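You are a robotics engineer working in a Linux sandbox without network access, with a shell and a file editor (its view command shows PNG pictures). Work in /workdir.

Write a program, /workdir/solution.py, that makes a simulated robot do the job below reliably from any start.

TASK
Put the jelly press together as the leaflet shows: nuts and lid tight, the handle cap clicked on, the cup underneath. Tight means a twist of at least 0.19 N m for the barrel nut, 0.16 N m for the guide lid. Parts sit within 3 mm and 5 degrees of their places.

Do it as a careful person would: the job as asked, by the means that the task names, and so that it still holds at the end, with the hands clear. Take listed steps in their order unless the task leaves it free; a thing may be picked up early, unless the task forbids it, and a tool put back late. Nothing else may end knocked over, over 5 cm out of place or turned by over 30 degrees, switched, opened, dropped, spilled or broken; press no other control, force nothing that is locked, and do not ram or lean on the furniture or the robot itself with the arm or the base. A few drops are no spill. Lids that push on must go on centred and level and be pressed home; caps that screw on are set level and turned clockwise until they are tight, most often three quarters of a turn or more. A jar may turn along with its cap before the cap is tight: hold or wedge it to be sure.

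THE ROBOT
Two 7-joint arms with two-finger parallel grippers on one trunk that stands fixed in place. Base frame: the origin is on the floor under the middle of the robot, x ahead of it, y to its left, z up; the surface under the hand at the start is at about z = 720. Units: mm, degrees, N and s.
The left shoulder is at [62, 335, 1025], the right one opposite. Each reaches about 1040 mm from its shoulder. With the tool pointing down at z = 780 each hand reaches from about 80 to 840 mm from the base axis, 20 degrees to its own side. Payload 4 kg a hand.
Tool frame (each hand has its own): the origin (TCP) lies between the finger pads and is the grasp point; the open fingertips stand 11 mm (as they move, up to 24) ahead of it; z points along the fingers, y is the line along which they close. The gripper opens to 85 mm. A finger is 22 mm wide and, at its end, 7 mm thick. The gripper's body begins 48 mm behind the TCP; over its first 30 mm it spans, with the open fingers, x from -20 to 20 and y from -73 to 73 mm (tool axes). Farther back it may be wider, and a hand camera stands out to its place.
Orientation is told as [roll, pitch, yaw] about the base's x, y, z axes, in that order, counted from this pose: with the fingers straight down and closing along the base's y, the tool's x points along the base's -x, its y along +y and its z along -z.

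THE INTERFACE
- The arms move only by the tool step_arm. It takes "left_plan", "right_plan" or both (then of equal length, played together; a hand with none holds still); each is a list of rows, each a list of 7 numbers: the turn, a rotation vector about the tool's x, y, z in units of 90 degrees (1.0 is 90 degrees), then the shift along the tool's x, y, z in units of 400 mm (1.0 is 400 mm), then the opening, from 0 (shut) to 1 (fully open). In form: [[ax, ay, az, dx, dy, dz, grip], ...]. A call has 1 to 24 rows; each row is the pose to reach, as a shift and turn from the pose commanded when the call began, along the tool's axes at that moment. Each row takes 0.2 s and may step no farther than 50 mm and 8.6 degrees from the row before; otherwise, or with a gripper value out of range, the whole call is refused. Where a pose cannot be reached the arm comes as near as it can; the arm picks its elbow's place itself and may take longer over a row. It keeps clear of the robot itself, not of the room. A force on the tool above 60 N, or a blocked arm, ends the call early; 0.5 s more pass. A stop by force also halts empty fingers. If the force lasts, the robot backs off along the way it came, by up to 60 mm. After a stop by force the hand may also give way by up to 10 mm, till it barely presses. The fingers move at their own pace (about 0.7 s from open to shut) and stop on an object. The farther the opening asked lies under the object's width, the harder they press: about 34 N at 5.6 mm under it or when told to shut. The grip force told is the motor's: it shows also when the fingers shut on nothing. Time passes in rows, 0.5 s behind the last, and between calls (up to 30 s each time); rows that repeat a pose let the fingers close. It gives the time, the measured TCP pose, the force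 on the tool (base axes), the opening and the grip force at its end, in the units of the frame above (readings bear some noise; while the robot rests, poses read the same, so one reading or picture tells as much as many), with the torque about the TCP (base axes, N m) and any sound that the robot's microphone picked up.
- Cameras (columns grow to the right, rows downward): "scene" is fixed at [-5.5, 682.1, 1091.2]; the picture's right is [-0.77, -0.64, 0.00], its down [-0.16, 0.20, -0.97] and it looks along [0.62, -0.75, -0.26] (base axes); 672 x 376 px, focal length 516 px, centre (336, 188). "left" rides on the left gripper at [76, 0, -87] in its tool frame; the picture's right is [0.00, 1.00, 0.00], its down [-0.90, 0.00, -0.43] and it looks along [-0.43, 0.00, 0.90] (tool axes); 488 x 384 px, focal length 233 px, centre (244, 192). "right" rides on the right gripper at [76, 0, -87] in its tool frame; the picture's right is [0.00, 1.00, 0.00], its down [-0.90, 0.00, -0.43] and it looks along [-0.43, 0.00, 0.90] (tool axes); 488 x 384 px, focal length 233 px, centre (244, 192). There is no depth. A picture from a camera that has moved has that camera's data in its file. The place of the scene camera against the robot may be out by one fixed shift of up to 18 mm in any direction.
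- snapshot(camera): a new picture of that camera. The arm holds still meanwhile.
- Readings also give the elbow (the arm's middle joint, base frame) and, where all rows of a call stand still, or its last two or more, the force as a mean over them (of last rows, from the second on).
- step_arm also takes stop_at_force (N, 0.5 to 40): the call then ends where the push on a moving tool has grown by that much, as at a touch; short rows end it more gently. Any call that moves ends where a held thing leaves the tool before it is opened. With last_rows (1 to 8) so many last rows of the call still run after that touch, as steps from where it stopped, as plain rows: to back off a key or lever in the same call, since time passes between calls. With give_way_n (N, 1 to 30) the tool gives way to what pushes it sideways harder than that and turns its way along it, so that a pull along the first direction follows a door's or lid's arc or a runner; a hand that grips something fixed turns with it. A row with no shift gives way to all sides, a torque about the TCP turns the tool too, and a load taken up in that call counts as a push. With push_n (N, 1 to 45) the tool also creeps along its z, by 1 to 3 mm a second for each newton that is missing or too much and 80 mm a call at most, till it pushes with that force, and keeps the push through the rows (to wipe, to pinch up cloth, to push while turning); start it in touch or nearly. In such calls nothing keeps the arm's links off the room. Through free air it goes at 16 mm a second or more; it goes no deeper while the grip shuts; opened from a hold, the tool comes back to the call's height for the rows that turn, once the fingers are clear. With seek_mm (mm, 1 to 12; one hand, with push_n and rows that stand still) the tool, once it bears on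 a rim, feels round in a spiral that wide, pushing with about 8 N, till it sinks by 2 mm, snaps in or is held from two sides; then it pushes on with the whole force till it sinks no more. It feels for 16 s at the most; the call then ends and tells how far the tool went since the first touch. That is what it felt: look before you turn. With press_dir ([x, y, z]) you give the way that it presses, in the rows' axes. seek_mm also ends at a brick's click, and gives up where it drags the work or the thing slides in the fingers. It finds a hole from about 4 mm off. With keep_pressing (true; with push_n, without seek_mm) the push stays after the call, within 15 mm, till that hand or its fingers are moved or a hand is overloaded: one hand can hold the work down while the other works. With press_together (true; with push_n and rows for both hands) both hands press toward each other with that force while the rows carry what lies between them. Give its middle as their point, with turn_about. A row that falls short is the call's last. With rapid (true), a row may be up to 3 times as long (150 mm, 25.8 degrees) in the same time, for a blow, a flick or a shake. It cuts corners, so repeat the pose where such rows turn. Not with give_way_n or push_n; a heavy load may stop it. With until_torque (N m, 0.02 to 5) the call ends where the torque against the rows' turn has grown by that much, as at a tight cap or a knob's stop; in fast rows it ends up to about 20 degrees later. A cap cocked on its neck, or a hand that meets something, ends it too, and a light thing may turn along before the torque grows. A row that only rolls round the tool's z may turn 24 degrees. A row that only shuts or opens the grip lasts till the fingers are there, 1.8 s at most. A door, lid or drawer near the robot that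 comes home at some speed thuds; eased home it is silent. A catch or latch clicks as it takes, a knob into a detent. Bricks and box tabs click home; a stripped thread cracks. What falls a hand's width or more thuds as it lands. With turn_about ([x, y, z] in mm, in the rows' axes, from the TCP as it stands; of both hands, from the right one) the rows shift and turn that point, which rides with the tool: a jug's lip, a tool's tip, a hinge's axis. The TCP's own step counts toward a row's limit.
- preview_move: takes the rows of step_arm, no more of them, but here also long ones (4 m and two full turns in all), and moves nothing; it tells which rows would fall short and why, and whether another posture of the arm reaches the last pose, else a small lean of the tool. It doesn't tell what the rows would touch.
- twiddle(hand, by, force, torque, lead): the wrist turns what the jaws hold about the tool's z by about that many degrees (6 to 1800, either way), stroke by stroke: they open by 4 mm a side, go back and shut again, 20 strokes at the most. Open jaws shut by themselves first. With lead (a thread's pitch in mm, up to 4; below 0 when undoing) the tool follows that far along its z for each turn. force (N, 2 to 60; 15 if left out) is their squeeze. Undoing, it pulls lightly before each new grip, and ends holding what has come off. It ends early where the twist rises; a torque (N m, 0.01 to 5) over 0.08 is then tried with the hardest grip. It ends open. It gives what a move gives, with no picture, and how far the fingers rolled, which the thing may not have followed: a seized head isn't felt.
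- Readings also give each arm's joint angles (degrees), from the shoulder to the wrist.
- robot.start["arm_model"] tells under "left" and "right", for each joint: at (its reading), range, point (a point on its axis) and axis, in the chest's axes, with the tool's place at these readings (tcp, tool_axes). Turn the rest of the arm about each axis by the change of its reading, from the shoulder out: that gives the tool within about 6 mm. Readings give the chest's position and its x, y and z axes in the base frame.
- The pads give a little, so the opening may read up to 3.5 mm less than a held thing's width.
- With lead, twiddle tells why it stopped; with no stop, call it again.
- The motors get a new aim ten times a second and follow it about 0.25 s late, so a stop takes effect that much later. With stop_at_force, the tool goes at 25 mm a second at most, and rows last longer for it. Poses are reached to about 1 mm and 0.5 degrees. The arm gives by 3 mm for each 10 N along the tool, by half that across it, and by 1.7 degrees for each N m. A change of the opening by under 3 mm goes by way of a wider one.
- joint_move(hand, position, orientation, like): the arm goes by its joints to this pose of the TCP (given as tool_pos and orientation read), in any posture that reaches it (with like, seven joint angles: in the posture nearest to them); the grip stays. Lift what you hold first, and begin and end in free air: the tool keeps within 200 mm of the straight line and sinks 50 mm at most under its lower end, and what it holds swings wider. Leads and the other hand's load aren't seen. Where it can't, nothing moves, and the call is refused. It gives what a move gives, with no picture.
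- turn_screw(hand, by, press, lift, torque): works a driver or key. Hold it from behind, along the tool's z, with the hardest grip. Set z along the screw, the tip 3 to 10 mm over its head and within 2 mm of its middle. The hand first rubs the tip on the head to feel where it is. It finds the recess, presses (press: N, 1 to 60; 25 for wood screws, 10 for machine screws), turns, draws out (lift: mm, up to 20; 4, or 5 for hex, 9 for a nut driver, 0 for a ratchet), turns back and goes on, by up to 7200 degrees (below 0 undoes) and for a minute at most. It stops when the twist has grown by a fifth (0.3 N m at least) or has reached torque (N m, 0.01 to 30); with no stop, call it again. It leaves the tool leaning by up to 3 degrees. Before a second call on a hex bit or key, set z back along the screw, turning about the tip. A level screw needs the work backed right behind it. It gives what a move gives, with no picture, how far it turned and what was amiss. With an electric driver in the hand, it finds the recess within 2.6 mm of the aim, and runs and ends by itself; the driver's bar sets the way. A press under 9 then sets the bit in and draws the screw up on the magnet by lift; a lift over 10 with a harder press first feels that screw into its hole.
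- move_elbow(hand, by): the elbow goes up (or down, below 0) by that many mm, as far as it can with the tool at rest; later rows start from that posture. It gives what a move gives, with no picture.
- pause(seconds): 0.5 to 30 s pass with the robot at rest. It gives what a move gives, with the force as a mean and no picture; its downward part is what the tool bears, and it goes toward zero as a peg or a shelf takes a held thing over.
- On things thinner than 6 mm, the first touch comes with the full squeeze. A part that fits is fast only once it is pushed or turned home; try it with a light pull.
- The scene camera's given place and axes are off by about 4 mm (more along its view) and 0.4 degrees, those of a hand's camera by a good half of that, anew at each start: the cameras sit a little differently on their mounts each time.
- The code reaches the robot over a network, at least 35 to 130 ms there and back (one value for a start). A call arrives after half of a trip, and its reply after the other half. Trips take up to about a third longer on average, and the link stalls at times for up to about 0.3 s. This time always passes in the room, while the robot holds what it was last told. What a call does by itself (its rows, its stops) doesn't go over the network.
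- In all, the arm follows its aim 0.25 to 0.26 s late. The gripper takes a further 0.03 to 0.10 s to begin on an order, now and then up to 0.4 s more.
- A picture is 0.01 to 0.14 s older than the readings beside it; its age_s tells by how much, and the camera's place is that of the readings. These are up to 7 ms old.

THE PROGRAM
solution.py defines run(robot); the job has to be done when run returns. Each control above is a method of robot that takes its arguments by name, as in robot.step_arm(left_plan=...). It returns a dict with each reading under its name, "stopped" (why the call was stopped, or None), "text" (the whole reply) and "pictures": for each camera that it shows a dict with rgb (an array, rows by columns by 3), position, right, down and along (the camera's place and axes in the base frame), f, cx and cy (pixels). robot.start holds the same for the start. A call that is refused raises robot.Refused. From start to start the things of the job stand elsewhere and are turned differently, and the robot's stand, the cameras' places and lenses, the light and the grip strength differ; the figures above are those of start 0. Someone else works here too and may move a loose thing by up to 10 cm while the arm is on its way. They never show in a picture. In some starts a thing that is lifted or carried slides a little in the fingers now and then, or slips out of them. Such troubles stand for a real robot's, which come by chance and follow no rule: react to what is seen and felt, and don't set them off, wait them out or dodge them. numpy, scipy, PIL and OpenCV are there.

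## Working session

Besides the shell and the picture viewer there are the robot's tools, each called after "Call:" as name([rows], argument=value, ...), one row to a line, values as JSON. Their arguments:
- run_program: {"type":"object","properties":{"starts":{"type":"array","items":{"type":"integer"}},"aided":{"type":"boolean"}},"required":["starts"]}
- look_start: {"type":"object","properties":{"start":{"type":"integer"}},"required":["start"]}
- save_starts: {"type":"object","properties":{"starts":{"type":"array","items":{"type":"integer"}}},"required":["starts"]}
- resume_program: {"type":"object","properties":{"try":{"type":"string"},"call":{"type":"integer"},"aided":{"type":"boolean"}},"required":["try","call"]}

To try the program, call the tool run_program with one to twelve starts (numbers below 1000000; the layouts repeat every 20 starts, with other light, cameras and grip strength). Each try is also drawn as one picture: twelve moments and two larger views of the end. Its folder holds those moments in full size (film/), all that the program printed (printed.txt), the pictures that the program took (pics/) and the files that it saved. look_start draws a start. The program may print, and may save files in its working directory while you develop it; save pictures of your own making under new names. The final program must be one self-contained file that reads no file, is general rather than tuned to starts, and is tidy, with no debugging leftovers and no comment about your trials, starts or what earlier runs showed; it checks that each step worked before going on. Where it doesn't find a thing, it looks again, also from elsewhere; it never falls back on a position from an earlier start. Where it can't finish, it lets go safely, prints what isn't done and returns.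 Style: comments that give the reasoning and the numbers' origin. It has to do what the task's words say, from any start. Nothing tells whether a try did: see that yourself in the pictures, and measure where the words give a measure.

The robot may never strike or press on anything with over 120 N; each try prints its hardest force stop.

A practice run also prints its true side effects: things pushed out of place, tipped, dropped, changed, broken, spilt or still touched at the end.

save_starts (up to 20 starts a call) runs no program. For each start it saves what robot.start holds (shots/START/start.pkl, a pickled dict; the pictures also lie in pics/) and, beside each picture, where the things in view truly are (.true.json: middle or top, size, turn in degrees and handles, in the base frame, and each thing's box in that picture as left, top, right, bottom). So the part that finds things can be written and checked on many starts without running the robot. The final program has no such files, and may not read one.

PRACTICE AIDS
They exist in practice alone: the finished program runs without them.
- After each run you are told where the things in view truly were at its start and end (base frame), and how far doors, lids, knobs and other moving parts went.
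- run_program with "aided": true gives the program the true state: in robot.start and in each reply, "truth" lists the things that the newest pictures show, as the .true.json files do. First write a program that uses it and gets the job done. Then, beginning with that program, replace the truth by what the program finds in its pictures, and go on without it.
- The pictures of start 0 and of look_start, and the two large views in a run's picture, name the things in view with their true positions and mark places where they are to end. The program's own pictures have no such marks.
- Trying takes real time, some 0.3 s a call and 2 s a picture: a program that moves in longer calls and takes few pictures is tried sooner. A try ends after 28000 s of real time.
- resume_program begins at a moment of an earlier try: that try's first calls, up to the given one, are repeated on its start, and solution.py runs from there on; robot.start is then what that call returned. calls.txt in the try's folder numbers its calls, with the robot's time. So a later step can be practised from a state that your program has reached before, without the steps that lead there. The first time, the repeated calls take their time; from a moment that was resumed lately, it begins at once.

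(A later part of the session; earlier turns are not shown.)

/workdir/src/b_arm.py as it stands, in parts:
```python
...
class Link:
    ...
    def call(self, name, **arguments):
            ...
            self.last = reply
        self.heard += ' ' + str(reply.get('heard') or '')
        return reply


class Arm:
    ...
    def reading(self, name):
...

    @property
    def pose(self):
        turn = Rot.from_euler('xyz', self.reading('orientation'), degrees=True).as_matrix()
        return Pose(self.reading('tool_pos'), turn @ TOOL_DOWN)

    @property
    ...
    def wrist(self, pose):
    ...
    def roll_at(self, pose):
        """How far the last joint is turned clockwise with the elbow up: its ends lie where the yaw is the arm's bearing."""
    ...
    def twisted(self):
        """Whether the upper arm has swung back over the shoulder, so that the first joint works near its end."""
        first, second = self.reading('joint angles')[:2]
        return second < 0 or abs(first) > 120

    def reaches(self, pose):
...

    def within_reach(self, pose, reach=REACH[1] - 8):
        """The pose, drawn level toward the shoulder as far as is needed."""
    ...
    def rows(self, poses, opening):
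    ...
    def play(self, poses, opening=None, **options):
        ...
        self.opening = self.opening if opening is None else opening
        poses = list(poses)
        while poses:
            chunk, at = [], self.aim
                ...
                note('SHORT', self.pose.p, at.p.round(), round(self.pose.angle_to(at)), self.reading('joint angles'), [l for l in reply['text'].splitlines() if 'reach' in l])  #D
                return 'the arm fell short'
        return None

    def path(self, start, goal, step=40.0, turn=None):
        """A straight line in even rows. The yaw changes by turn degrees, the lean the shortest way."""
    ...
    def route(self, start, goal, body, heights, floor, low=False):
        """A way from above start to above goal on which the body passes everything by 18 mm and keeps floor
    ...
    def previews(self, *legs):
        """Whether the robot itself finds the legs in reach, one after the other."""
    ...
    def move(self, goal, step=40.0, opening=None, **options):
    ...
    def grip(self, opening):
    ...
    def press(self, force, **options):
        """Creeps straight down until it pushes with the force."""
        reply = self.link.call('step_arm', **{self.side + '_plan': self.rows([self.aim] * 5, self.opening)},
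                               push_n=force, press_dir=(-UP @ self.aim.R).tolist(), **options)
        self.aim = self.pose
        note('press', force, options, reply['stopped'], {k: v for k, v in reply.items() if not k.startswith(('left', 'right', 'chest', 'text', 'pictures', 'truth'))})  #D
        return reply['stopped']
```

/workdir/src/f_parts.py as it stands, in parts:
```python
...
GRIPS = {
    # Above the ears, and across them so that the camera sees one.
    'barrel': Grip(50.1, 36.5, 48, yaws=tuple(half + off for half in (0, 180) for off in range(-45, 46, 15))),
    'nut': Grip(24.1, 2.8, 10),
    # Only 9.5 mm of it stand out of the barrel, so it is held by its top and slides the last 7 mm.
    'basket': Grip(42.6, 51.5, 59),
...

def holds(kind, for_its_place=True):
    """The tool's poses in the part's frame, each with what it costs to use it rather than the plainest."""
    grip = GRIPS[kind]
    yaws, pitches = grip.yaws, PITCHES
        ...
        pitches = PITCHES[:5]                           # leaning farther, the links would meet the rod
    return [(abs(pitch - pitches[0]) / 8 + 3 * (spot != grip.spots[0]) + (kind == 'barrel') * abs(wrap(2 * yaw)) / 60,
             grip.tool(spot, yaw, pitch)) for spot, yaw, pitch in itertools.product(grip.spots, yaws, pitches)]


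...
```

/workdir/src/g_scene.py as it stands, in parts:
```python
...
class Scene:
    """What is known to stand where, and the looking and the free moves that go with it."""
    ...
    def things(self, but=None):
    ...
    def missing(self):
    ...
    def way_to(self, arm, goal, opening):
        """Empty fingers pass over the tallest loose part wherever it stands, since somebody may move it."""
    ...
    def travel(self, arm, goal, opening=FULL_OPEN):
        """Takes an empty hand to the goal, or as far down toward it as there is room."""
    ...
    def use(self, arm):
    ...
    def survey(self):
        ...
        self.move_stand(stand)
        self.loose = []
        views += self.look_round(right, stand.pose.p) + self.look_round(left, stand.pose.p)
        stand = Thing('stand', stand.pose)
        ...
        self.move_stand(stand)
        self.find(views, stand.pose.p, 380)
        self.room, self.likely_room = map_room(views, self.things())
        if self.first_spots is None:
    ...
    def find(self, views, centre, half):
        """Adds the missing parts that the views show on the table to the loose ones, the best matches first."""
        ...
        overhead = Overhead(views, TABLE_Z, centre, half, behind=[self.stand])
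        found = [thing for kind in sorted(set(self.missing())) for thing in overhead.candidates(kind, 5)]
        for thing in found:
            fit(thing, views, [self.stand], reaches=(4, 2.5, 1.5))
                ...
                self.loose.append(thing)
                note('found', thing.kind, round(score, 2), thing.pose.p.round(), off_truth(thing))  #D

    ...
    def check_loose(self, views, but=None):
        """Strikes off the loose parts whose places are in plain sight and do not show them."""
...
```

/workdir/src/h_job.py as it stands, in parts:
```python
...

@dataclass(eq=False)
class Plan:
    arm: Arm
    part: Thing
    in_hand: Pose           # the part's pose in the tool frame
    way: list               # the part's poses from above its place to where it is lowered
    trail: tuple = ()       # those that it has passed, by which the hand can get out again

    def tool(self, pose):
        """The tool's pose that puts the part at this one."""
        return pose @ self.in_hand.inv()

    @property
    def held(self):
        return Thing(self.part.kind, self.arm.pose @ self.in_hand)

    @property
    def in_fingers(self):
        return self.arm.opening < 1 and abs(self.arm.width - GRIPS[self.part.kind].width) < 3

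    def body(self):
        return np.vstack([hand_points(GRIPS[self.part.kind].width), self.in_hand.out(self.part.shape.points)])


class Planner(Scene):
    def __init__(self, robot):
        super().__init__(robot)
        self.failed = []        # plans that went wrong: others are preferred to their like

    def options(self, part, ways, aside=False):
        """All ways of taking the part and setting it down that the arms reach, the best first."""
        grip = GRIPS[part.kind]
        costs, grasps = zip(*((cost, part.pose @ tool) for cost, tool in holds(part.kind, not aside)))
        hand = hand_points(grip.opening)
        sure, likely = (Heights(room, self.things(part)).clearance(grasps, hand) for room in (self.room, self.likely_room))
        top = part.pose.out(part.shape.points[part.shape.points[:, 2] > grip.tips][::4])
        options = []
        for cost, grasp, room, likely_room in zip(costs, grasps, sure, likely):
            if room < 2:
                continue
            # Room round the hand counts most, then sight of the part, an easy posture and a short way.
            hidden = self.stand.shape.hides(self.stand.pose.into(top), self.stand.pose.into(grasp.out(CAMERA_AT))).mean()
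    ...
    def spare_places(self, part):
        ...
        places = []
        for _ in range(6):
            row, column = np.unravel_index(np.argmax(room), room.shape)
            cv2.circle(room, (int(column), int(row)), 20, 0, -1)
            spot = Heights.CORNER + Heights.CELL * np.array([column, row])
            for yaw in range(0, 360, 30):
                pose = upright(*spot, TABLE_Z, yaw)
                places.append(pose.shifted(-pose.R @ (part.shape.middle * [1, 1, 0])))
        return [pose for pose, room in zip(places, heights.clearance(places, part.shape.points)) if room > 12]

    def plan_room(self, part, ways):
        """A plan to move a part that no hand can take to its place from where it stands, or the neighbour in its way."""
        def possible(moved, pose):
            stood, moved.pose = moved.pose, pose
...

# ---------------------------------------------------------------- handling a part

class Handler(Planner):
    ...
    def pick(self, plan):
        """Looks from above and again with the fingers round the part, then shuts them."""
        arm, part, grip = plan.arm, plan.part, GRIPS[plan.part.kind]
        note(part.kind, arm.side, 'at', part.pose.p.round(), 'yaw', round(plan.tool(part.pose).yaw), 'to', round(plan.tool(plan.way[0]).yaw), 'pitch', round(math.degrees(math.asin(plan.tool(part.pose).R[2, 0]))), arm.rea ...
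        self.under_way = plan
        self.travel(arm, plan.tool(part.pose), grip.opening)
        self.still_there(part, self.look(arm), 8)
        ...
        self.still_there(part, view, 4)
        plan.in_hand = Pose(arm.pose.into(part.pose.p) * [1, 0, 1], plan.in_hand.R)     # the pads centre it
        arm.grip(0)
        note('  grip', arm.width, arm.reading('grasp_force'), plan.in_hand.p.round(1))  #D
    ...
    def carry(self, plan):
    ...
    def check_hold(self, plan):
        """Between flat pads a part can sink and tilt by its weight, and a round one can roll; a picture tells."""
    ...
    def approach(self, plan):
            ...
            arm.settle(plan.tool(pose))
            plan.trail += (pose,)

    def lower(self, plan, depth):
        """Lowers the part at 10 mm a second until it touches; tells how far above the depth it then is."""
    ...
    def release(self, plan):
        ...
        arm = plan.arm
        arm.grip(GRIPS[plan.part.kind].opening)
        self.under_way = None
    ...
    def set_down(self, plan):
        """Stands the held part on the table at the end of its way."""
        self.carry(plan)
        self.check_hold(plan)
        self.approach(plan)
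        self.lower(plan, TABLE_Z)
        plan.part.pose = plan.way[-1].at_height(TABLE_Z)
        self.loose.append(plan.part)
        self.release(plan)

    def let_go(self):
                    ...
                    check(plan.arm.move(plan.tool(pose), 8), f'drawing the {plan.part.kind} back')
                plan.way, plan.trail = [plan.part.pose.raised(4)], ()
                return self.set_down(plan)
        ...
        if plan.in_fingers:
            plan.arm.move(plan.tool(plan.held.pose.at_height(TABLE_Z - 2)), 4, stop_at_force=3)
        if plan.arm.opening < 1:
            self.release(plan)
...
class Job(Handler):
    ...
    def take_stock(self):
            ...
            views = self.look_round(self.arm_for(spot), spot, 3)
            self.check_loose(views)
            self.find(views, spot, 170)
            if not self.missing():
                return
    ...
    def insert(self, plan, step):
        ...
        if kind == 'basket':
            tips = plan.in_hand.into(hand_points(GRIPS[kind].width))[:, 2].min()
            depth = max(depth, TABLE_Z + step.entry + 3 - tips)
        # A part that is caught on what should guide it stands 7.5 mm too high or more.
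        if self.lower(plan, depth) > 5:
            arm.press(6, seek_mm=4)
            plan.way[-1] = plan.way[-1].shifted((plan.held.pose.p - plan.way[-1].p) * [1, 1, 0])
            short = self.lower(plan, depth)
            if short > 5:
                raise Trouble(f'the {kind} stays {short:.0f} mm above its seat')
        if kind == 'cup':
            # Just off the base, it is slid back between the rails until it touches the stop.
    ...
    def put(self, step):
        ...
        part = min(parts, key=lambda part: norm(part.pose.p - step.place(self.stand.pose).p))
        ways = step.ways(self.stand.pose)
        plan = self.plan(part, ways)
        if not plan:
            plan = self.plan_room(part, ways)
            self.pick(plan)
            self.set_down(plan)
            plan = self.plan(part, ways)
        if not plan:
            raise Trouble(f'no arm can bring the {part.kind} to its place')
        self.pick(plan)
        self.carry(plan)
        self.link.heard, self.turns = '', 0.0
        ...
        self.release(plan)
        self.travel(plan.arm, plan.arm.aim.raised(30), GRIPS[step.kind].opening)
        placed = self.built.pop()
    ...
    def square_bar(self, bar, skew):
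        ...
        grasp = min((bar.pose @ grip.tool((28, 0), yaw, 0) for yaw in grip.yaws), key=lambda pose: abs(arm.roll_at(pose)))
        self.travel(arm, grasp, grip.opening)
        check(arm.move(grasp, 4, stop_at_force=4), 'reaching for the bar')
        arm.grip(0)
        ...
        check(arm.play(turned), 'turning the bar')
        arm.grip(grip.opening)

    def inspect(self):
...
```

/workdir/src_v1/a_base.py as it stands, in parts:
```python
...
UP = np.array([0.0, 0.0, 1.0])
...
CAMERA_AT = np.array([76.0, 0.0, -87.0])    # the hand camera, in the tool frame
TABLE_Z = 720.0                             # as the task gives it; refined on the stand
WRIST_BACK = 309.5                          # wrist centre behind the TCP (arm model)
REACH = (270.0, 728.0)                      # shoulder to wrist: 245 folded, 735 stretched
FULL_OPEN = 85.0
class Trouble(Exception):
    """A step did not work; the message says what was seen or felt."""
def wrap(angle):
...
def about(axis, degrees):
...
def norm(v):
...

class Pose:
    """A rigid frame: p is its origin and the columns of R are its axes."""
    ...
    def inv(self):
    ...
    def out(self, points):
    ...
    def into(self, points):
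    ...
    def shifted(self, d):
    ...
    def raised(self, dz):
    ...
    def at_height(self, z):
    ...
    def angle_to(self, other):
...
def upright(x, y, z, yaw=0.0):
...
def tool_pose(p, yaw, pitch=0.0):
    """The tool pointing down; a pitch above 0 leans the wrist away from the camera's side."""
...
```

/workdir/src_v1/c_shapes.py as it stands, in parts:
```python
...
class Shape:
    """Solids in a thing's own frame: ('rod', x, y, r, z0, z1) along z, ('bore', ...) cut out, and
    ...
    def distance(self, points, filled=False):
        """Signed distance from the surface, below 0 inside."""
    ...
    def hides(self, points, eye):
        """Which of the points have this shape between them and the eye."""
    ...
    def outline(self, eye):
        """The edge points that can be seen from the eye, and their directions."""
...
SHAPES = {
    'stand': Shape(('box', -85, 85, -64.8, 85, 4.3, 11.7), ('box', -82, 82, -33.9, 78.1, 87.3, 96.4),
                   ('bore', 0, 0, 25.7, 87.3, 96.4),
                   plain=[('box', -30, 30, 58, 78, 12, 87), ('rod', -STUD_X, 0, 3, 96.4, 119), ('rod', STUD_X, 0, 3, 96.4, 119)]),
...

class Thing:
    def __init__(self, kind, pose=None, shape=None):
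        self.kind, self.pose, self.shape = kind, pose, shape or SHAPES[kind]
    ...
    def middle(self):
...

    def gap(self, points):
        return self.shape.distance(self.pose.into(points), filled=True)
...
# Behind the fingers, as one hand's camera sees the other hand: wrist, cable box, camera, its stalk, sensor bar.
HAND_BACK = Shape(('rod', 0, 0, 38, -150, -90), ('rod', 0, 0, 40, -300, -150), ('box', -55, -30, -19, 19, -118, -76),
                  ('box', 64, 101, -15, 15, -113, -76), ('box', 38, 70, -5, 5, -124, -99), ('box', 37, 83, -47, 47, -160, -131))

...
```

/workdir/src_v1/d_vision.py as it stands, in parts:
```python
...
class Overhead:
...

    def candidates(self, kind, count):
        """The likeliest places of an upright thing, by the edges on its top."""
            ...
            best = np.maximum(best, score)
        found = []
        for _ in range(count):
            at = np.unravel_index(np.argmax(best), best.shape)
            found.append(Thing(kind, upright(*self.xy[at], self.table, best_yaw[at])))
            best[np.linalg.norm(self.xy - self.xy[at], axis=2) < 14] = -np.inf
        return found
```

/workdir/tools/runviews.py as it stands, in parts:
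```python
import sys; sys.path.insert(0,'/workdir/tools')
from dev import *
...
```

View /workdir/view/a.png

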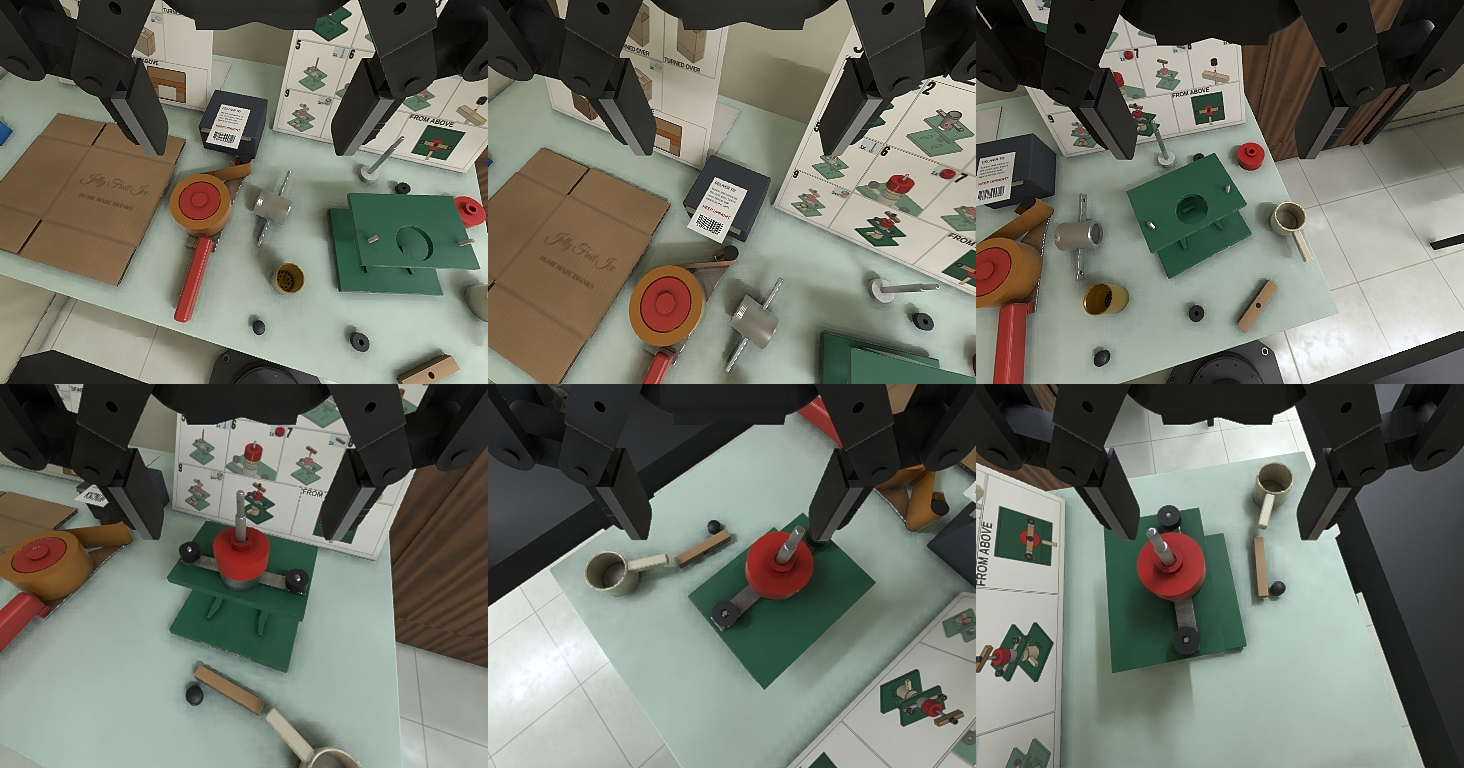

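```bash
cd /workdir && python3 - <<'EOF'
import sys; sys.path.insert(0,'tools')
from sub import sub
sub('b_arm.py',
("""        self.heard += ' ' + str(reply.get('heard') or '')
""","""        self.heard += ' ' + str(reply.get('heard') or '')
        if reply.get('heard'): note('  HEARD', reply['heard'])  #D
"""),
("""        \"\"\"Whether the upper arm has swung back over the shoulder, so that the first joint works near its end.\"\"\"
        first, second = self.reading('joint angles')[:2]
        return second < 0 or abs(first) > 120
""","""        \"\"\"Whether the shoulder or the wrist has flipped over, so that a joint there works near its end.\"\"\"
        joints = self.reading('joint angles')
        return min(joints[1], joints[5]) < 0 or max(abs(joints[0]), abs(joints[4])) > 120
"""),
("""    def within_reach(self""","""    def strain(self, pose):
        \"\"\"Grows toward the end of the reach and of the roll, and where the wrist would have to bend backward.\"\"\"
        x, y, z = self.wrist(pose)
        stretch, level = math.hypot(x, y, z), math.hypot(x, y)
        forearm = math.asin(z / stretch) - math.acos((stretch ** 2 + FOREARM ** 2 - UPPER_ARM ** 2) / (2 * stretch * FOREARM))
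        bend = math.sin(forearm) * (x * pose.R[0, 2] + y * pose.R[1, 2]) / level - math.cos(forearm) * pose.R[2, 2]
        return max(0, stretch - 660) / 30 + max(0, abs(self.roll_at(pose)) - 135) / 20 + max(0, 0.3 - bend) * 8

    def within_reach(self"""),
("""        poses = list(poses)
""","""        poses, again = list(poses), False
"""),
("""                return 'the arm fell short'
        return None
""","""                if again:
                    return 'the arm fell short'
                poses, again = [at] + poses, True       # the aim may only have been off, as after a push
        return None
"""),
("self.rows([self.aim] * 5, self.opening)}","self.rows([self.aim] * 10, self.opening)}"),
("note('press', force, options, reply['stopped'],","note('press', force, options, self.reading('wrist_force'), reply['stopped'],"),
)
sub('a_base.py',("""REACH = (270.0""","""UPPER_ARM, FOREARM = 421.0, 314.5
REACH = (270.0"""))
sub('c_shapes.py',
("""class Thing:
""","""# How a part can come to rest after a fall: its lean from upright, and its turn about its own axis. An ear, the
# handle or the rod's tip then touches the table; the lid may also lie on its boss and rim, the bar stand on end.
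FALLEN = {'barrel': ((90, 12), (90, -12), (180, 0)), 'cup': ((90, 74), (90, -74), (180, 0)), 'plunger': ((90, 0), (97.5, 0)),
          'lid': ((90, 0), (158, 0), (180, 0)), 'bar': ((90, 0), (90, 90)),
          'nut': ((90, 0), (180, 0)), 'basket': ((90, 0), (180, 0)), 'cap': ((90, 0), (180, 0))}


def resting(kind, R, x, y, level=TABLE_Z):
    \"\"\"The pose with these axes in which the thing rests on the level with its middle over x and y.\"\"\"
    shape = SHAPES[kind]
    under = 0 if R[2, 2] > 0.999 else (shape.points @ R[2]).min()
    return Pose((x, y, level - under) - R @ shape.middle * [1, 1, 0], R)


class Thing:
"""),
("""    def gap(self, points):""","""    @property
    def fallen(self):
        return self.pose.R[2, 2] < 0.9

    def gap(self, points):"""),
("""('rod', 0, 0, 40, -300, -150), ('box', -55, -30, -19, 19, -118, -76),
""","""('rod', 0, 0, 40, -260, -150), ('rod', 0, 0, 55, -365, -260),
                  ('box', -55, -30, -19, 19, -118, -76),
"""),
)
s=open('src/d_vision.py').read()
s=s[:s.index("    def candidates(self")]+'''    def candidates(self, kind, count, lean=0, spin=0):
        """The likeliest places of a thing that rests so, by the level edges that it shows from above."""
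        shape, R = SHAPES[kind], about('x', lean) @ about('z', spin)
        rest = resting(kind, R, 0, 0, 0)
        own, directions = shape.outline(rest.into(1e4 * UP))
        points, directions = rest.out(own), directions @ R.T
        level = (np.abs(directions[:, 2]) < 0.7) & (points[:, 2] > 4)
        points, directions = points[level], directions[level]
        heights = 3 * np.round(points[:, 2] / 3)
        size = math.ceil(np.linalg.norm(points[:, :2], axis=1).max() / self.CELL) + 1
        yaws = np.arange(0, 360 if lean % 180 else REPEATS.get(kind, 1), 4 if kind == 'stand' else 6)
        best, best_yaw = np.full(self.xy.shape[:2], -np.inf), np.zeros(self.xy.shape[:2])
        for yaw in yaws:
            score, turn = 0, about('z', yaw)[:2, :2].T
            for height in np.unique(heights):
                u, v = (points[heights == height, :2] @ turn / self.CELL + size).round().astype(int).T
                for channel, weights in enumerate(-doubled(directions[heights == height, :2] @ turn).T):
                    kernel = np.zeros((2 * size + 1,) * 2, np.float32)
                    np.add.at(kernel, (v, u), weights)
                    score = score + cv2.filter2D(self.field(height)[..., channel], -1, kernel, borderType=cv2.BORDER_CONSTANT)
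            best_yaw[score > best] = yaw
            best = np.maximum(best, score)
        found = []
        for _ in range(count):
            at = np.unravel_index(np.argmax(best), best.shape)
            found.append(Thing(kind, resting(kind, about('z', best_yaw[at]) @ R, *self.xy[at], self.table)))
            best[np.linalg.norm(self.xy - self.xy[at], axis=2) < 14] = -np.inf
        return found
'''
open('src/d_vision.py','w').write(s)
sub('f_parts.py',
("""    @property
    def opening(self):
        return self.width + 13.0

""",""),
("""def holds(kind, for_its_place=True):
    \"\"\"The tool's poses in the part's frame, each with what it costs to use it rather than the plainest.\"\"\"
""","""@dataclass(eq=False)
class Hold:
    tool: Pose              # in the part's frame
    width: float
    cost: float = 0.0       # of using it rather than the plainest

    @property
    def opening(self):
        return self.width + 13.0


def upright_holds(kind, for_its_place=True):
"""),
("""    return [(abs(pitch - pitches[0]) / 8 + 3 * (spot != grip.spots[0]) + (kind == 'barrel') * abs(wrap(2 * yaw)) / 60,
             grip.tool(spot, yaw, pitch)) for spot, yaw, pitch in itertools.product(grip.spots, yaws, pitches)]
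""","""    return [Hold(grip.tool(spot, yaw, pitch), grip.width,
                 abs(pitch - pitches[0]) / 8 + 3 * (spot != grip.spots[0]) + (kind == 'barrel') * abs(wrap(2 * yaw)) / 60)
            for spot, yaw, pitch in itertools.product(grip.spots, yaws, pitches)]


def next_ups(part):
    \"\"\"The directions in a fallen part that may come up next, a quarter turn nearer to upright. The bar is longer
    than the fingers open, so from its side it goes by way of standing on end; either face of it may be the top.\"\"\"
    x, y, z = np.eye(3)
    up = part.pose.R[2]
    if part.kind == 'bar':
        return [x, -x] if abs(up[1]) > 0.7 else [z, -z]
    if up[2] > -0.5:
        return [z]
    if up[2] > -0.98:
        return [unit(up * [1, 1, 0])]
    return {'barrel': [y, -y], 'cup': [x, -x]}.get(part.kind) or [about('z', yaw) @ x for yaw in range(0, 360, 45)]


def fallen_holds(part, next_up, turned=True):
    \"\"\"Holds by which that direction can be turned up about the line that the fingers close along (or by which
    the part can be moved as it lies), and the part's axes after that. The hand leans by half of the turn one way
    to take the part and by the rest the other way to set it down, and stays off the table both times.\"\"\"
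    toward = part.pose.R @ next_up
    across, angle = unit(np.cross(toward, UP)), math.degrees(math.acos(toward[2])) * turned
    after = resting(part.kind, Rot.from_rotvec(angle * across, degrees=True).as_matrix() @ part.pose.R, 0, 0, 0)
    before = resting(part.kind, part.pose.R, 0, 0, 0)
    body = Shape(part.shape.drawn[0])
    width = float(np.ptp(body.points @ part.pose.R.T @ across))
    axis = 0 if part.kind == 'bar' else 2
    spine = body.middle + np.outer(np.arange(body.low[axis], body.high[axis]) - body.middle[axis], np.eye(3)[axis])
    shut, opened, tip = hand_points(width), hand_points(width + 13), tips_ahead(width)
    holds = []
    for lean, side in itertools.product(angle / 2 + np.array([0, -8, 8, -16, 16]), (1, -1)):
        R = before.R.T @ tool_pose((0, 0, 0), math.degrees(math.atan2(side * toward[1], side * toward[0])), side * lean).R
        found = []
        for point, beyond in itertools.product(spine[::math.ceil(len(spine) / 15)], (0, 2, 4, 7, 11)):
            tool = Pose(point + (beyond - tip) * R[:, 2], R)
            x, _, z = tool.into(spine).T
            pinched = spine[(np.abs(x) < 11) & (z <= tip) & (z > tip - 30)]
            if len(pinched) > 3:        # the more of its length between the pads, and the nearer its middle, the better
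                found.append((20 / len(pinched) + norm(pinched.mean(0) - body.middle) / 20 - beyond / 20, tool))
        for cost, tool in sorted(found, key=lambda pair: pair[0]):
            # It may be let fall the last 2 mm; the open fingers must pass it both from above and away again.
            if (before @ tool).out(shut)[:, 2].min() > 1.5 and (after @ tool).out(shut)[:, 2].min() > -2:
                swept = tool.out(opened) + np.array([rise * pose.R[2] for pose in (before, after) for rise in range(0, 60, 6)])[:, None]
                if part.shape.distance(swept, filled=True).min() > 3:
                    holds.append(Hold(tool, width, cost + abs(lean - angle / 2) / 10 + 2 * (side * lean < -20)))
                    break
    return holds, after.R
"""))
sub('a_base.py',("""class Pose:""","""def unit(v):
    return v / norm(v)


class Pose:"""))
sub('g_scene.py',
("""        self.loose = []
        views +=""","""        views +="""),
("""        self.find(views, stand.pose.p, 380)
""","""        self.check_loose(views)
        self.find(views, stand.pose.p, 380)
"""),
("""        found = [thing for kind in sorted(set(self.missing())) for thing in overhead.candidates(kind, 5)]
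""","""        found = []
        for kind in sorted(set(self.missing())):
            found += overhead.candidates(kind, 5)
            if self.first_spots is not None:        # at first, everything stands upright
                found += [thing for rest in FALLEN[kind] for thing in overhead.candidates(kind, 3, *rest)]
"""),
("note('found', thing.kind, round(score, 2), thing.pose.p.round(), off_truth(thing))","note('found', thing.kind, round(score, 2), thing.pose.p.round(), 'up', thing.pose.R[2].round(1), off_truth(thing))"),
)
s=open('src/h_job.py').read()
a=s.index("@dataclass(eq=False)\nclass Plan"); b=s.index("# ---------------------------------------------------------------- handling a part")
s=s[:a]+'''class Plan:
    def __init__(self, arm, part, hold, way):
        self.arm, self.part, self.hold = arm, part, hold
        self.in_hand = hold.tool.inv()      # the part's pose in the tool frame
        self.way = way                      # its poses from above its place to where it is lowered
        self.trail = []                     # those that it has passed, by which the hand can get out again

    def tool(self, pose):
        """The tool's pose that puts the part at this one."""
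        return pose @ self.in_hand.inv()

    @property
    def held(self):
        return Thing(self.part.kind, self.arm.pose @ self.in_hand)

    @property
    def in_fingers(self):
        return self.arm.opening < 1 and abs(self.arm.width - self.hold.width) < 2.7

    def body(self):
        return np.vstack([hand_points(self.hold.width), self.in_hand.out(self.part.shape.points)])


class Planner(Scene):
    """An offer is a list of holds on a part together with the ways that it may be brought in them."""

    def __init__(self, robot):
        super().__init__(robot)
        self.failed = []        # arms and grasps that went wrong: others are preferred to their like

    def options(self, part, offers):
        """All plans among the offers that the arms reach, the best first."""
        maps = [Heights(room, self.things(part)) for room in (self.room, self.likely_room)]
        top = part.pose.out(part.shape.points[::4])
        top = self.stand.pose.into(top[top[:, 2] > part.middle[2]])
        options = []
        for holds, ways in filter(all, offers):
            grasps = [part.pose @ hold.tool for hold in holds]
            sure, likely = (heights.clearance(grasps, hand_points(holds[0].opening)) for heights in maps)
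            for hold, grasp, room, likely_room in zip(holds, grasps, sure, likely):
                arms = [arm for arm in self.arms if room >= 2 and arm.reaches(grasp)]
                if not arms:
                    continue
                # Room round the hand counts most, then sight of the part, an easy posture and a short way.
                hidden = self.stand.shape.hides(top, self.stand.pose.into(grasp.out(CAMERA_AT))).mean()
                cost = hold.cost + 40 / room + (14 - likely_room) / 7 + 5 * hidden
                for arm, way in itertools.product(arms, ways):
                    tools = [grasp] + [pose @ hold.tool for pose in way]
                    if all(map(arm.reaches, tools)):
                        tried = sum(3 for other, pose in self.failed
                                    if other is arm and norm(pose.p - grasp.p) < 30 and pose.angle_to(grasp) < 40)
                        rolling = np.abs(np.diff([arm.roll] + [arm.roll_at(tool) for tool in tools])).sum() / 300
                        length = (norm(arm.aim.p - grasp.p) + norm(grasp.p - tools[1].p)) / 600 + norm(way[-1].p - way[0].p) / 40
                        options.append((cost + tried + max(map(arm.strain, tools)) + rolling + length, Plan(arm, part, hold, way)))
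        return [plan for _, plan in sorted(options, key=lambda option: option[0])]

    def carrying_way(self, plan, start, heights=None):
        """Low, so that a part that slips doesn't fall far, but over any part whose place isn't known."""
        heights = heights or Heights(self.likely_room, self.things(plan.part))
        unknown = self.missing()
        if plan.part not in self.loose:
            unknown.remove(plan.part.kind)
        floor = 20 + max([0] + [SHAPES[kind].high[2] for kind in unknown])
        return plan.arm.route(start, plan.tool(plan.way[0]), plan.body(), heights, floor, low=True)

    def plan(self, part, offers, onto_table=False):
        """The best option whose whole way is in reach, or None. The robot is asked twice at most about a hold and arm."""
        heights, asked = Heights(self.likely_room, self.things(part)), []
        for plan in self.options(part, offers)[:1500]:
            arm, grasp, opening = plan.arm, plan.tool(part.pose), plan.hold.opening
            if asked.count((arm, plan.hold)) == 2:
                continue
            if onto_table and heights.clearance([plan.tool(plan.way[0].raised(-SET_DOWN))], hand_points(opening)) < 10:
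                continue
            legs = [[grasp] + self.carrying_way(plan, grasp, heights), [plan.tool(pose) for pose in plan.way]]
            if all(map(arm.reaches, legs[0])):
                asked.append((arm, plan.hold))
                if arm.reaches(self.way_to(arm, grasp, opening)[-1]):
                    self.use(arm)
                    if arm.previews(self.way_to(arm, grasp, opening), *legs):
                        return plan
            if len(asked) == 40:
                break
        return None

    def spare_ways(self, part, R):
        """Ways onto the roomiest spots between where the things stood at first, which are surely on the table."""
        heights = Heights(self.likely_room, self.things(part))
        inside = np.zeros(heights.grid.shape, np.uint8)
        cv2.fillConvexPoly(inside, cv2.convexHull(heights.cells(self.first_spots).astype(np.int32)), 1)
        room = cv2.distanceTransform(np.uint8(heights.grid == 0), cv2.DIST_L2, 5) * inside
        places = []
        for _ in range(6):
            row, column = np.unravel_index(np.argmax(room), room.shape)
            cv2.circle(room, (int(column), int(row)), 20, 0, -1)
            spot = Heights.CORNER + Heights.CELL * np.array([column, row])
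            places += [resting(part.kind, about('z', yaw) @ R, *spot) for yaw in range(0, 360, 30)]
        return [[pose.raised(SET_DOWN)] for pose, room in zip(places, heights.clearance(places, part.shape.points)) if room > 12]

    def offers(self, part, step):
        """An upright part goes to its place; a fallen one is first turned and set down on the table."""
        if not part.fallen:
            return [(upright_holds(part.kind), step.ways(self.stand.pose))]
        return [(holds, self.spare_ways(part, R)) for holds, R in (fallen_holds(part, up) for up in next_ups(part))]

    def plan_room(self, part, offers):
        """A plan to move a part that no hand can take on from where it is, or else the neighbour in its way."""
        fewer = [(holds, ways[::1 + len(ways) // 5]) for holds, ways in offers[:2]]

        def helps(moved, way):
            stood, moved.pose = moved.pose, way[0].raised(-SET_DOWN)
            options = self.options(part, fewer)
            moved.pose = stood
            return bool(options)

        for moved in sorted(self.loose, key=lambda other: other.gap(part.pose.out(part.shape.points)).min())[:4]:
            holds = fallen_holds(moved, next_ups(moved)[0], False)[0] if moved.fallen else upright_holds(moved.kind, False)
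            plan = self.plan(moved, [(holds, [way for way in self.spare_ways(moved, moved.pose.R) if helps(moved, way)])], True)
            if plan:
                note('aside', moved.kind, plan.arm.side, plan.way[0].p.round(), round(plan.way[0].yaw))  #D
                return plan
        raise Trouble(f'no arm can bring the {part.kind} to its place')


'''+s[b:]
open('src/h_job.py','w').write(s)
sub('h_job.py',
("""class Plan:
""","""SET_DOWN = 10.0     # a way onto the table ends this high, since a part may have sunk in the fingers


class Plan:
"""),
("arm, part, grip = plan.arm, plan.part, GRIPS[plan.part.kind]\n        note","arm, part = plan.arm, plan.part\n        note"),
("self.travel(arm, plan.tool(part.pose), grip.opening)","self.travel(arm, plan.tool(part.pose), plan.hold.opening)"),
("""        plan.in_hand = Pose(arm.pose.into(part.pose.p) * [1, 0, 1], plan.in_hand.R)     # the pads centre it
""","""        plan.in_hand.p[::2] = arm.pose.into(part.pose.p)[::2]       # sideways, the pads centre it
"""),
("plan.trail += (pose,)","plan.trail.append(pose)"),
("arm.grip(GRIPS[plan.part.kind].opening)","arm.grip(plan.hold.opening)"),
("""        \"\"\"Stands the held part on the table at the end of its way.\"\"\"
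        self.carry(plan)
        self.check_hold(plan)
        self.approach(plan)
        self.lower(plan, TABLE_Z)
        plan.part.pose = plan.way[-1].at_height(TABLE_Z)
        self.loose.append(plan.part)
""","""        \"\"\"Sets the held part on the table at the end of its way.\"\"\"
        self.carry(plan)
        self.approach(plan)
        place = plan.way[-1].raised(-SET_DOWN)
        self.lower(plan, place.p[2])
        if plan.part.kind == 'bar' and place.R[2, 2] < -0.9:        # it is the same either way up
            place = resting('bar', place.R @ about('x', 180), *place.p[:2])
        plan.part.pose = place
        self.loose.append(plan.part)
"""),
("[plan.part.pose.raised(4)], ()","[plan.part.pose.raised(SET_DOWN)], []"),
("""            plan.arm.move(plan.tool(plan.held.pose.at_height(TABLE_Z - 2)), 4, stop_at_force=3)
""","""            plan.arm.move(plan.arm.aim.at_height(TABLE_Z), 4, stop_at_force=3)
"""),
("hand_points(GRIPS[kind].width)","hand_points(plan.hold.width)"),
("""        # A part that is caught on what should guide it stands 7.5 mm too high or more.
        if self.lower(plan, depth) > 5:
            arm.press(6, seek_mm=4)
            plan.way[-1] = plan.way[-1].shifted((plan.held.pose.p - plan.way[-1].p) * [1, 1, 0])
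            short = self.lower(plan, depth)
            if short > 5:
                raise Trouble(f'the {kind} stays {short:.0f} mm above its seat')
""","""        # A part that is caught stands 7.5 mm too high or more. One that is only wedged goes in when the hand
        # pushes and gives way sideways; one that is on a rim has to feel for its hole.
        self.lower(plan, depth)
        for how in ({'give_way_n': 1}, {'seek_mm': 4}, {'give_way_n': 1}, None):
            short = plan.held.pose.p[2] - depth
            if short < 5:
                break
            if how is None:
                raise Trouble(f'the {kind} stays {short:.0f} mm above its seat')
            arm.press(7, **how)
            note('  pushed', round(plan.held.pose.p[2] - depth, 1))  #D
"""),
("""        ways = step.ways(self.stand.pose)
        plan = self.plan(part, ways)
        if not plan:
            plan = self.plan_room(part, ways)
            self.pick(plan)
            self.set_down(plan)
            plan = self.plan(part, ways)
        if not plan:
            raise Trouble(f'no arm can bring the {part.kind} to its place')
        self.pick(plan)
""","""        for _ in range(6):
            offers = self.offers(part, step)
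            plan = self.plan(part, offers, part.fallen)
            if plan and not part.fallen:
                break
            plan = plan or self.plan_room(part, offers)
            self.pick(plan)
            self.set_down(plan)
        else:
            raise Trouble(f'no arm can bring the {part.kind} to its place')
        self.pick(plan)
"""),
("plan.arm.aim.raised(30), GRIPS[step.kind].opening)","plan.arm.aim.raised(30), plan.hold.opening)"),
("""        self.travel(arm, grasp, grip.opening)
""","""        self.travel(arm, grasp, grip.width + 13)
"""),
("""        arm.grip(grip.opening)
""","""        arm.grip(grip.width + 13)
"""),
)
EOF
python3 build.py; cat > /tmp/f.py <<'EOF'
import sys; sys.path.insert(0,'/workdir/tools')
from dev import *
for kind,rests in S.FALLEN.items():
    for lean,spin in rests:
        t=S.Thing(kind,S.resting(kind,S.about('z',30)@S.about('x',lean)@S.about('z',spin),400,0)); t0=time.time()
        ups=S.next_ups(t); H,R=S.fallen_holds(t,ups[0]); H0,_=S.fallen_holds(t,ups[0],False)
        print(kind,lean,spin,len(ups),'after up',R[2].round(2),'w',round(H[0].width,1) if H else None,[(round(np.degrees(np.arcsin((t.pose@h.tool).R[2,0]))),round(h.cost,1)) for h in H],len(H0),round(time.time()-t0,1))
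EOF
python3 /tmp/f.py
cat > /tmp/det.py <<'EOF'
import sys; sys.path.insert(0,'/workdir/tools')
from runviews import *
for d in sys.argv[1:]:
    R=Run(d); t0=time.time(); V=[R.view(i) for i in range(12)]
    sc=S.Scene.__new__(S.Scene); sc.loose=[]; sc.built=[]; sc.first_spots=None
    f=S.Overhead(V[:4],720,(520,50),360).candidates('stand',4)
    for s in f: S.fit(s,V[:4],reaches=(8,6,4,3,2))
    sc.stand=max(f,key=lambda s:S.match(s,V[:4])); ms=sorted(round(S.match(s,V[:4]),2) for s in f); S.fit(sc.stand,V); sc.find(V,sc.stand.pose.p,380)
    T=R.things(12)
    print(d,ms,'missing',sc.missing(),'maxdev',max(min(S.norm(t.pose.p-o.pose.p) for o in T if o.kind==t.kind) for t in sc.things()).__round__(1),'minmatch',round(min(S.match(t,V,sc.things()) for t in sc.loose),2),round(time.time()-t0))
EOF
(python3 /tmp/det.py 018_start{22,24,26,28,30,34} 016_start{0,1,3} &  python3 /tmp/det.py 018_start{35,37,25,27,31,33} 016_start{9,16,18,19}; wait)
```

```text
1575 lines
barrel 90 12 1 after up [0. 0. 1.] w 48.8 [(45, np.float64(1.0)), (-45, np.float64(3.0)), (37, np.float64(1.9)), (-37, np.float64(3.9)), (53, np.float64(1.9)), (-53, np.float64(4.8)), (29, np.float64(2.8)), (-29, np.float64(4.8)), (61, np.float64(2.8))] 10 1.1
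barrel 90 -12 1 after up [-0.  0.  1.] w 48.8 [(45, np.float64(1.0)), (-45, np.float64(3.0)), (37, np.float64(1.9)), (-37, np.float64(3.9)), (53, np.float64(1.9)), (-53, np.float64(4.8)), (29, np.float64(2.8)), (-29, np.float64(4.8)), (61, np.float64(2.8))] 10 1.1
barrel 180 0 2 after up [-0.  1.  0.] w 48.8 [(45, np.float64(1.2)), (-45, np.float64(3.2)), (37, np.float64(2.4)), (-37, np.float64(4.1)), (53, np.float64(2.1)), (-53, np.float64(4.1)), (-29, np.float64(5.0)), (61, np.float64(3.0)), (-61, np.float64(5.0))] 10 1.2
cup 90 74 1 after up [0. 0. 1.] w 56.8 [(45, np.float64(2.7)), (-45, np.float64(4.7)), (37, np.float64(3.3)), (-37, np.float64(5.3)), (53, np.float64(3.4)), (-53, np.float64(5.4)), (-29, np.float64(5.9)), (61, np.float64(4.4))] 10 0.6
cup 90 -74 1 after up [-0.  0.  1.] w 56.8 [(45, np.float64(2.7)), (-45, np.float64(4.7)), (37, np.float64(3.3)), (-37, np.float64(5.3)), (53, np.float64(3.4)), (-53, np.float64(5.4)), (-29, np.float64(5.9)), (61, np.float64(4.4))] 10 0.7
cup 180 0 2 after up [ 1.  0. -0.] w 56.8 [(45, np.float64(0.7)), (-45, np.float64(2.7)), (37, np.float64(1.6)), (-37, np.float64(3.6)), (53, np.float64(1.6)), (-53, np.float64(3.6)), (-29, np.float64(4.4)), (61, np.float64(2.4))] 10 0.3
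plunger 90 0 1 after up [-0.  0.  1.] w 36.5 [(45, np.float64(0.9)), (-45, np.float64(2.9)), (-37, np.float64(3.7)), (53, np.float64(1.7)), (-29, np.float64(4.5))] 10 0.1
plunger 97.5 0 1 after up [-0.  0.  1.] w 36.5 [(49, np.float64(1.4)), (-49, np.float64(3.1)), (-41, np.float64(3.7)), (57, np.float64(1.7)), (-33, np.float64(4.5)), (65, np.float64(3.1))] 10 0.1
lid 90 0 1 after up [-0.  0.  1.] w 57.7 [(45, np.float64(0.3)), (-45, np.float64(2.3)), (37, np.float64(5.2)), (-37, np.float64(3.1)), (53, np.float64(1.1)), (-53, np.float64(3.4)), (-29, np.float64(4.0)), (61, np.float64(2.0))] 10 0.1
lid 158 0 1 after up [-0.  1.  0.] w 57.7 [(34, np.float64(0.3)), (-34, np.float64(2.3)), (26, np.float64(1.1)), (-26, np.float64(3.1)), (42, np.float64(1.1)), (-42, np.float64(3.1)), (18, np.float64(1.9)), (-18, np.float64(1.9)), (50, np.float64(1.9)), (-50, np.float64(4.2))] 10 0.1
lid 180 0 8 after up [ 1.  0. -0.] w 57.7 [(45, np.float64(0.3)), (-45, np.float64(2.3)), (37, np.float64(1.1)), (-37, np.float64(3.1)), (53, np.float64(1.1)), (-53, np.float64(4.1)), (-29, np.float64(3.9)), (61, np.float64(1.9))] 10 0.1
bar 90 0 2 after up [1. 0. 0.] w 13.3 [(37, np.float64(2.3)), (-37, np.float64(4.3)), (29, np.float64(2.7)), (-29, np.float64(4.7))] 10 0.1
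bar 90 90 2 after up [0. 0. 1.] w 18.0 [(45, np.float64(1.3)), (-45, np.float64(3.3)), (-37, np.float64(3.9)), (53, np.float64(2.0)), (-53, np.float64(4.0)), (61, np.float64(2.4)), (-61, np.float64(4.6))] 10 0.1
nut 90 0 1 after up [-0.  0.  1.] w 24.3 [(45, np.float64(1.8)), (-45, np.float64(3.8)), (-37, np.float64(4.6)), (53, np.float64(2.7)), (-29, np.float64(5.4)), (61, np.float64(3.5))] 10 0.1
nut 180 0 8 after up [ 1.  0. -0.] w 24.3 [(-29, np.float64(8.7))] 10 0.1
basket 90 0 1 after up [-0.  0.  1.] w 42.1 [(45, np.float64(0.2)), (-45, np.float64(2.2)), (37, np.float64(1.1)), (-37, np.float64(3.1)), (53, np.float64(0.9)), (29, np.float64(2.4)), (-29, np.float64(3.9)), (61, np.float64(1.7))] 10 0.1
basket 180 0 8 after up [ 1.  0. -0.] w 42.1 [(45, np.float64(0.2)), (-45, np.float64(2.2)), (37, np.float64(1.7)), (-37, np.float64(2.9)), (53, np.float64(1.1)), (-53, np.float64(3.1)), (-29, np.float64(3.8)), (61, np.float64(1.9)), (-61, np.float64(4.7))] 10 0.1
cap 90 0 1 after up [-0.  0.  1.] w 19.4 [(45, np.float64(3.5)), (-45, np.float64(5.5)), (-37, np.float64(7.0)), (-29, np.float64(6.1))] 10 0.1
cap 180 0 8 after up [ 1.  0. -0.] w 19.4 [(45, np.float64(2.4)), (-45, np.float64(4.4)), (-37, np.float64(4.9)), (53, np.float64(2.9)), (-29, np.float64(5.7)), (61, np.float64(2.9))] 10 0.1
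018_start22 [0.33, 0.34, 0.36, 0.64] missing [] maxdev 0.5 minmatch 0.5 20
018_start24 [0.3, 0.31, 0.4, 0.7] missing [] maxdev 0.5 minmatch 0.55 18
018_start26 [0.33, 0.33, 0.34, 0.62] missing [] maxdev 0.6 minmatch 0.44 18
018_start28 [0.28, 0.31, 0.35, 0.65] missing [] maxdev 0.5 minmatch 0.46 17
018_start30 [0.24, 0.35, 0.37, 0.64] missing [] maxdev 0.8 minmatch 0.49 17
018_start34 [0.31, 0.33, 0.35, 0.69] missing [] maxdev 0.5 minmatch 0.52 18
016_start0 [0.31, 0.37, 0.38, 0.65] missing [] maxdev 0.6 minmatch 0.53 19
016_start1 [0.31, 0.32, 0.35, 0.64] missing [] maxdev 0.1 minmatch 0.45 20
016_start3 [0.35, 0.35, 0.4, 0.64] missing [] maxdev 0.1 minmatch 0.45 18
018_start35 [0.3, 0.33, 0.33, 0.63] missing [] maxdev 0.4 minmatch 0.54 19
018_start37 [0.35, 0.36, 0.37, 0.68] missing [] maxdev 0.2 minmatch 0.5 18
018_start25 [0.33, 0.35, 0.42, 0.66] missing [] maxdev 0.4 minmatch 0.46 18
018_start27 [0.33, 0.36, 0.37, 0.66] missing [] maxdev 0.3 minmatch 0.48 17
018_start31 [0.22, 0.3, 0.31, 0.6] missing [] maxdev 0.2 minmatch 0.57 18
018_start33 [0.23, 0.31, 0.31, 0.6] missing [] maxdev 0.8 minmatch 0.45 18
016_start9 [0.29, 0.34, 0.35, 0.64] missing [] maxdev 0.0 minmatch 0.49 20
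016_start16 [0.3, 0.31, 0.39, 0.71] missing [] maxdev 0.0 minmatch 0.58 20
016_start18 [0.28, 0.3, 0.33, 0.62] missing [] maxdev 0.0 minmatch 0.5 20
016_start19 [0.31, 0.31, 0.35, 0.66] missing [] maxdev 0.0 minmatch 0.47 18
```

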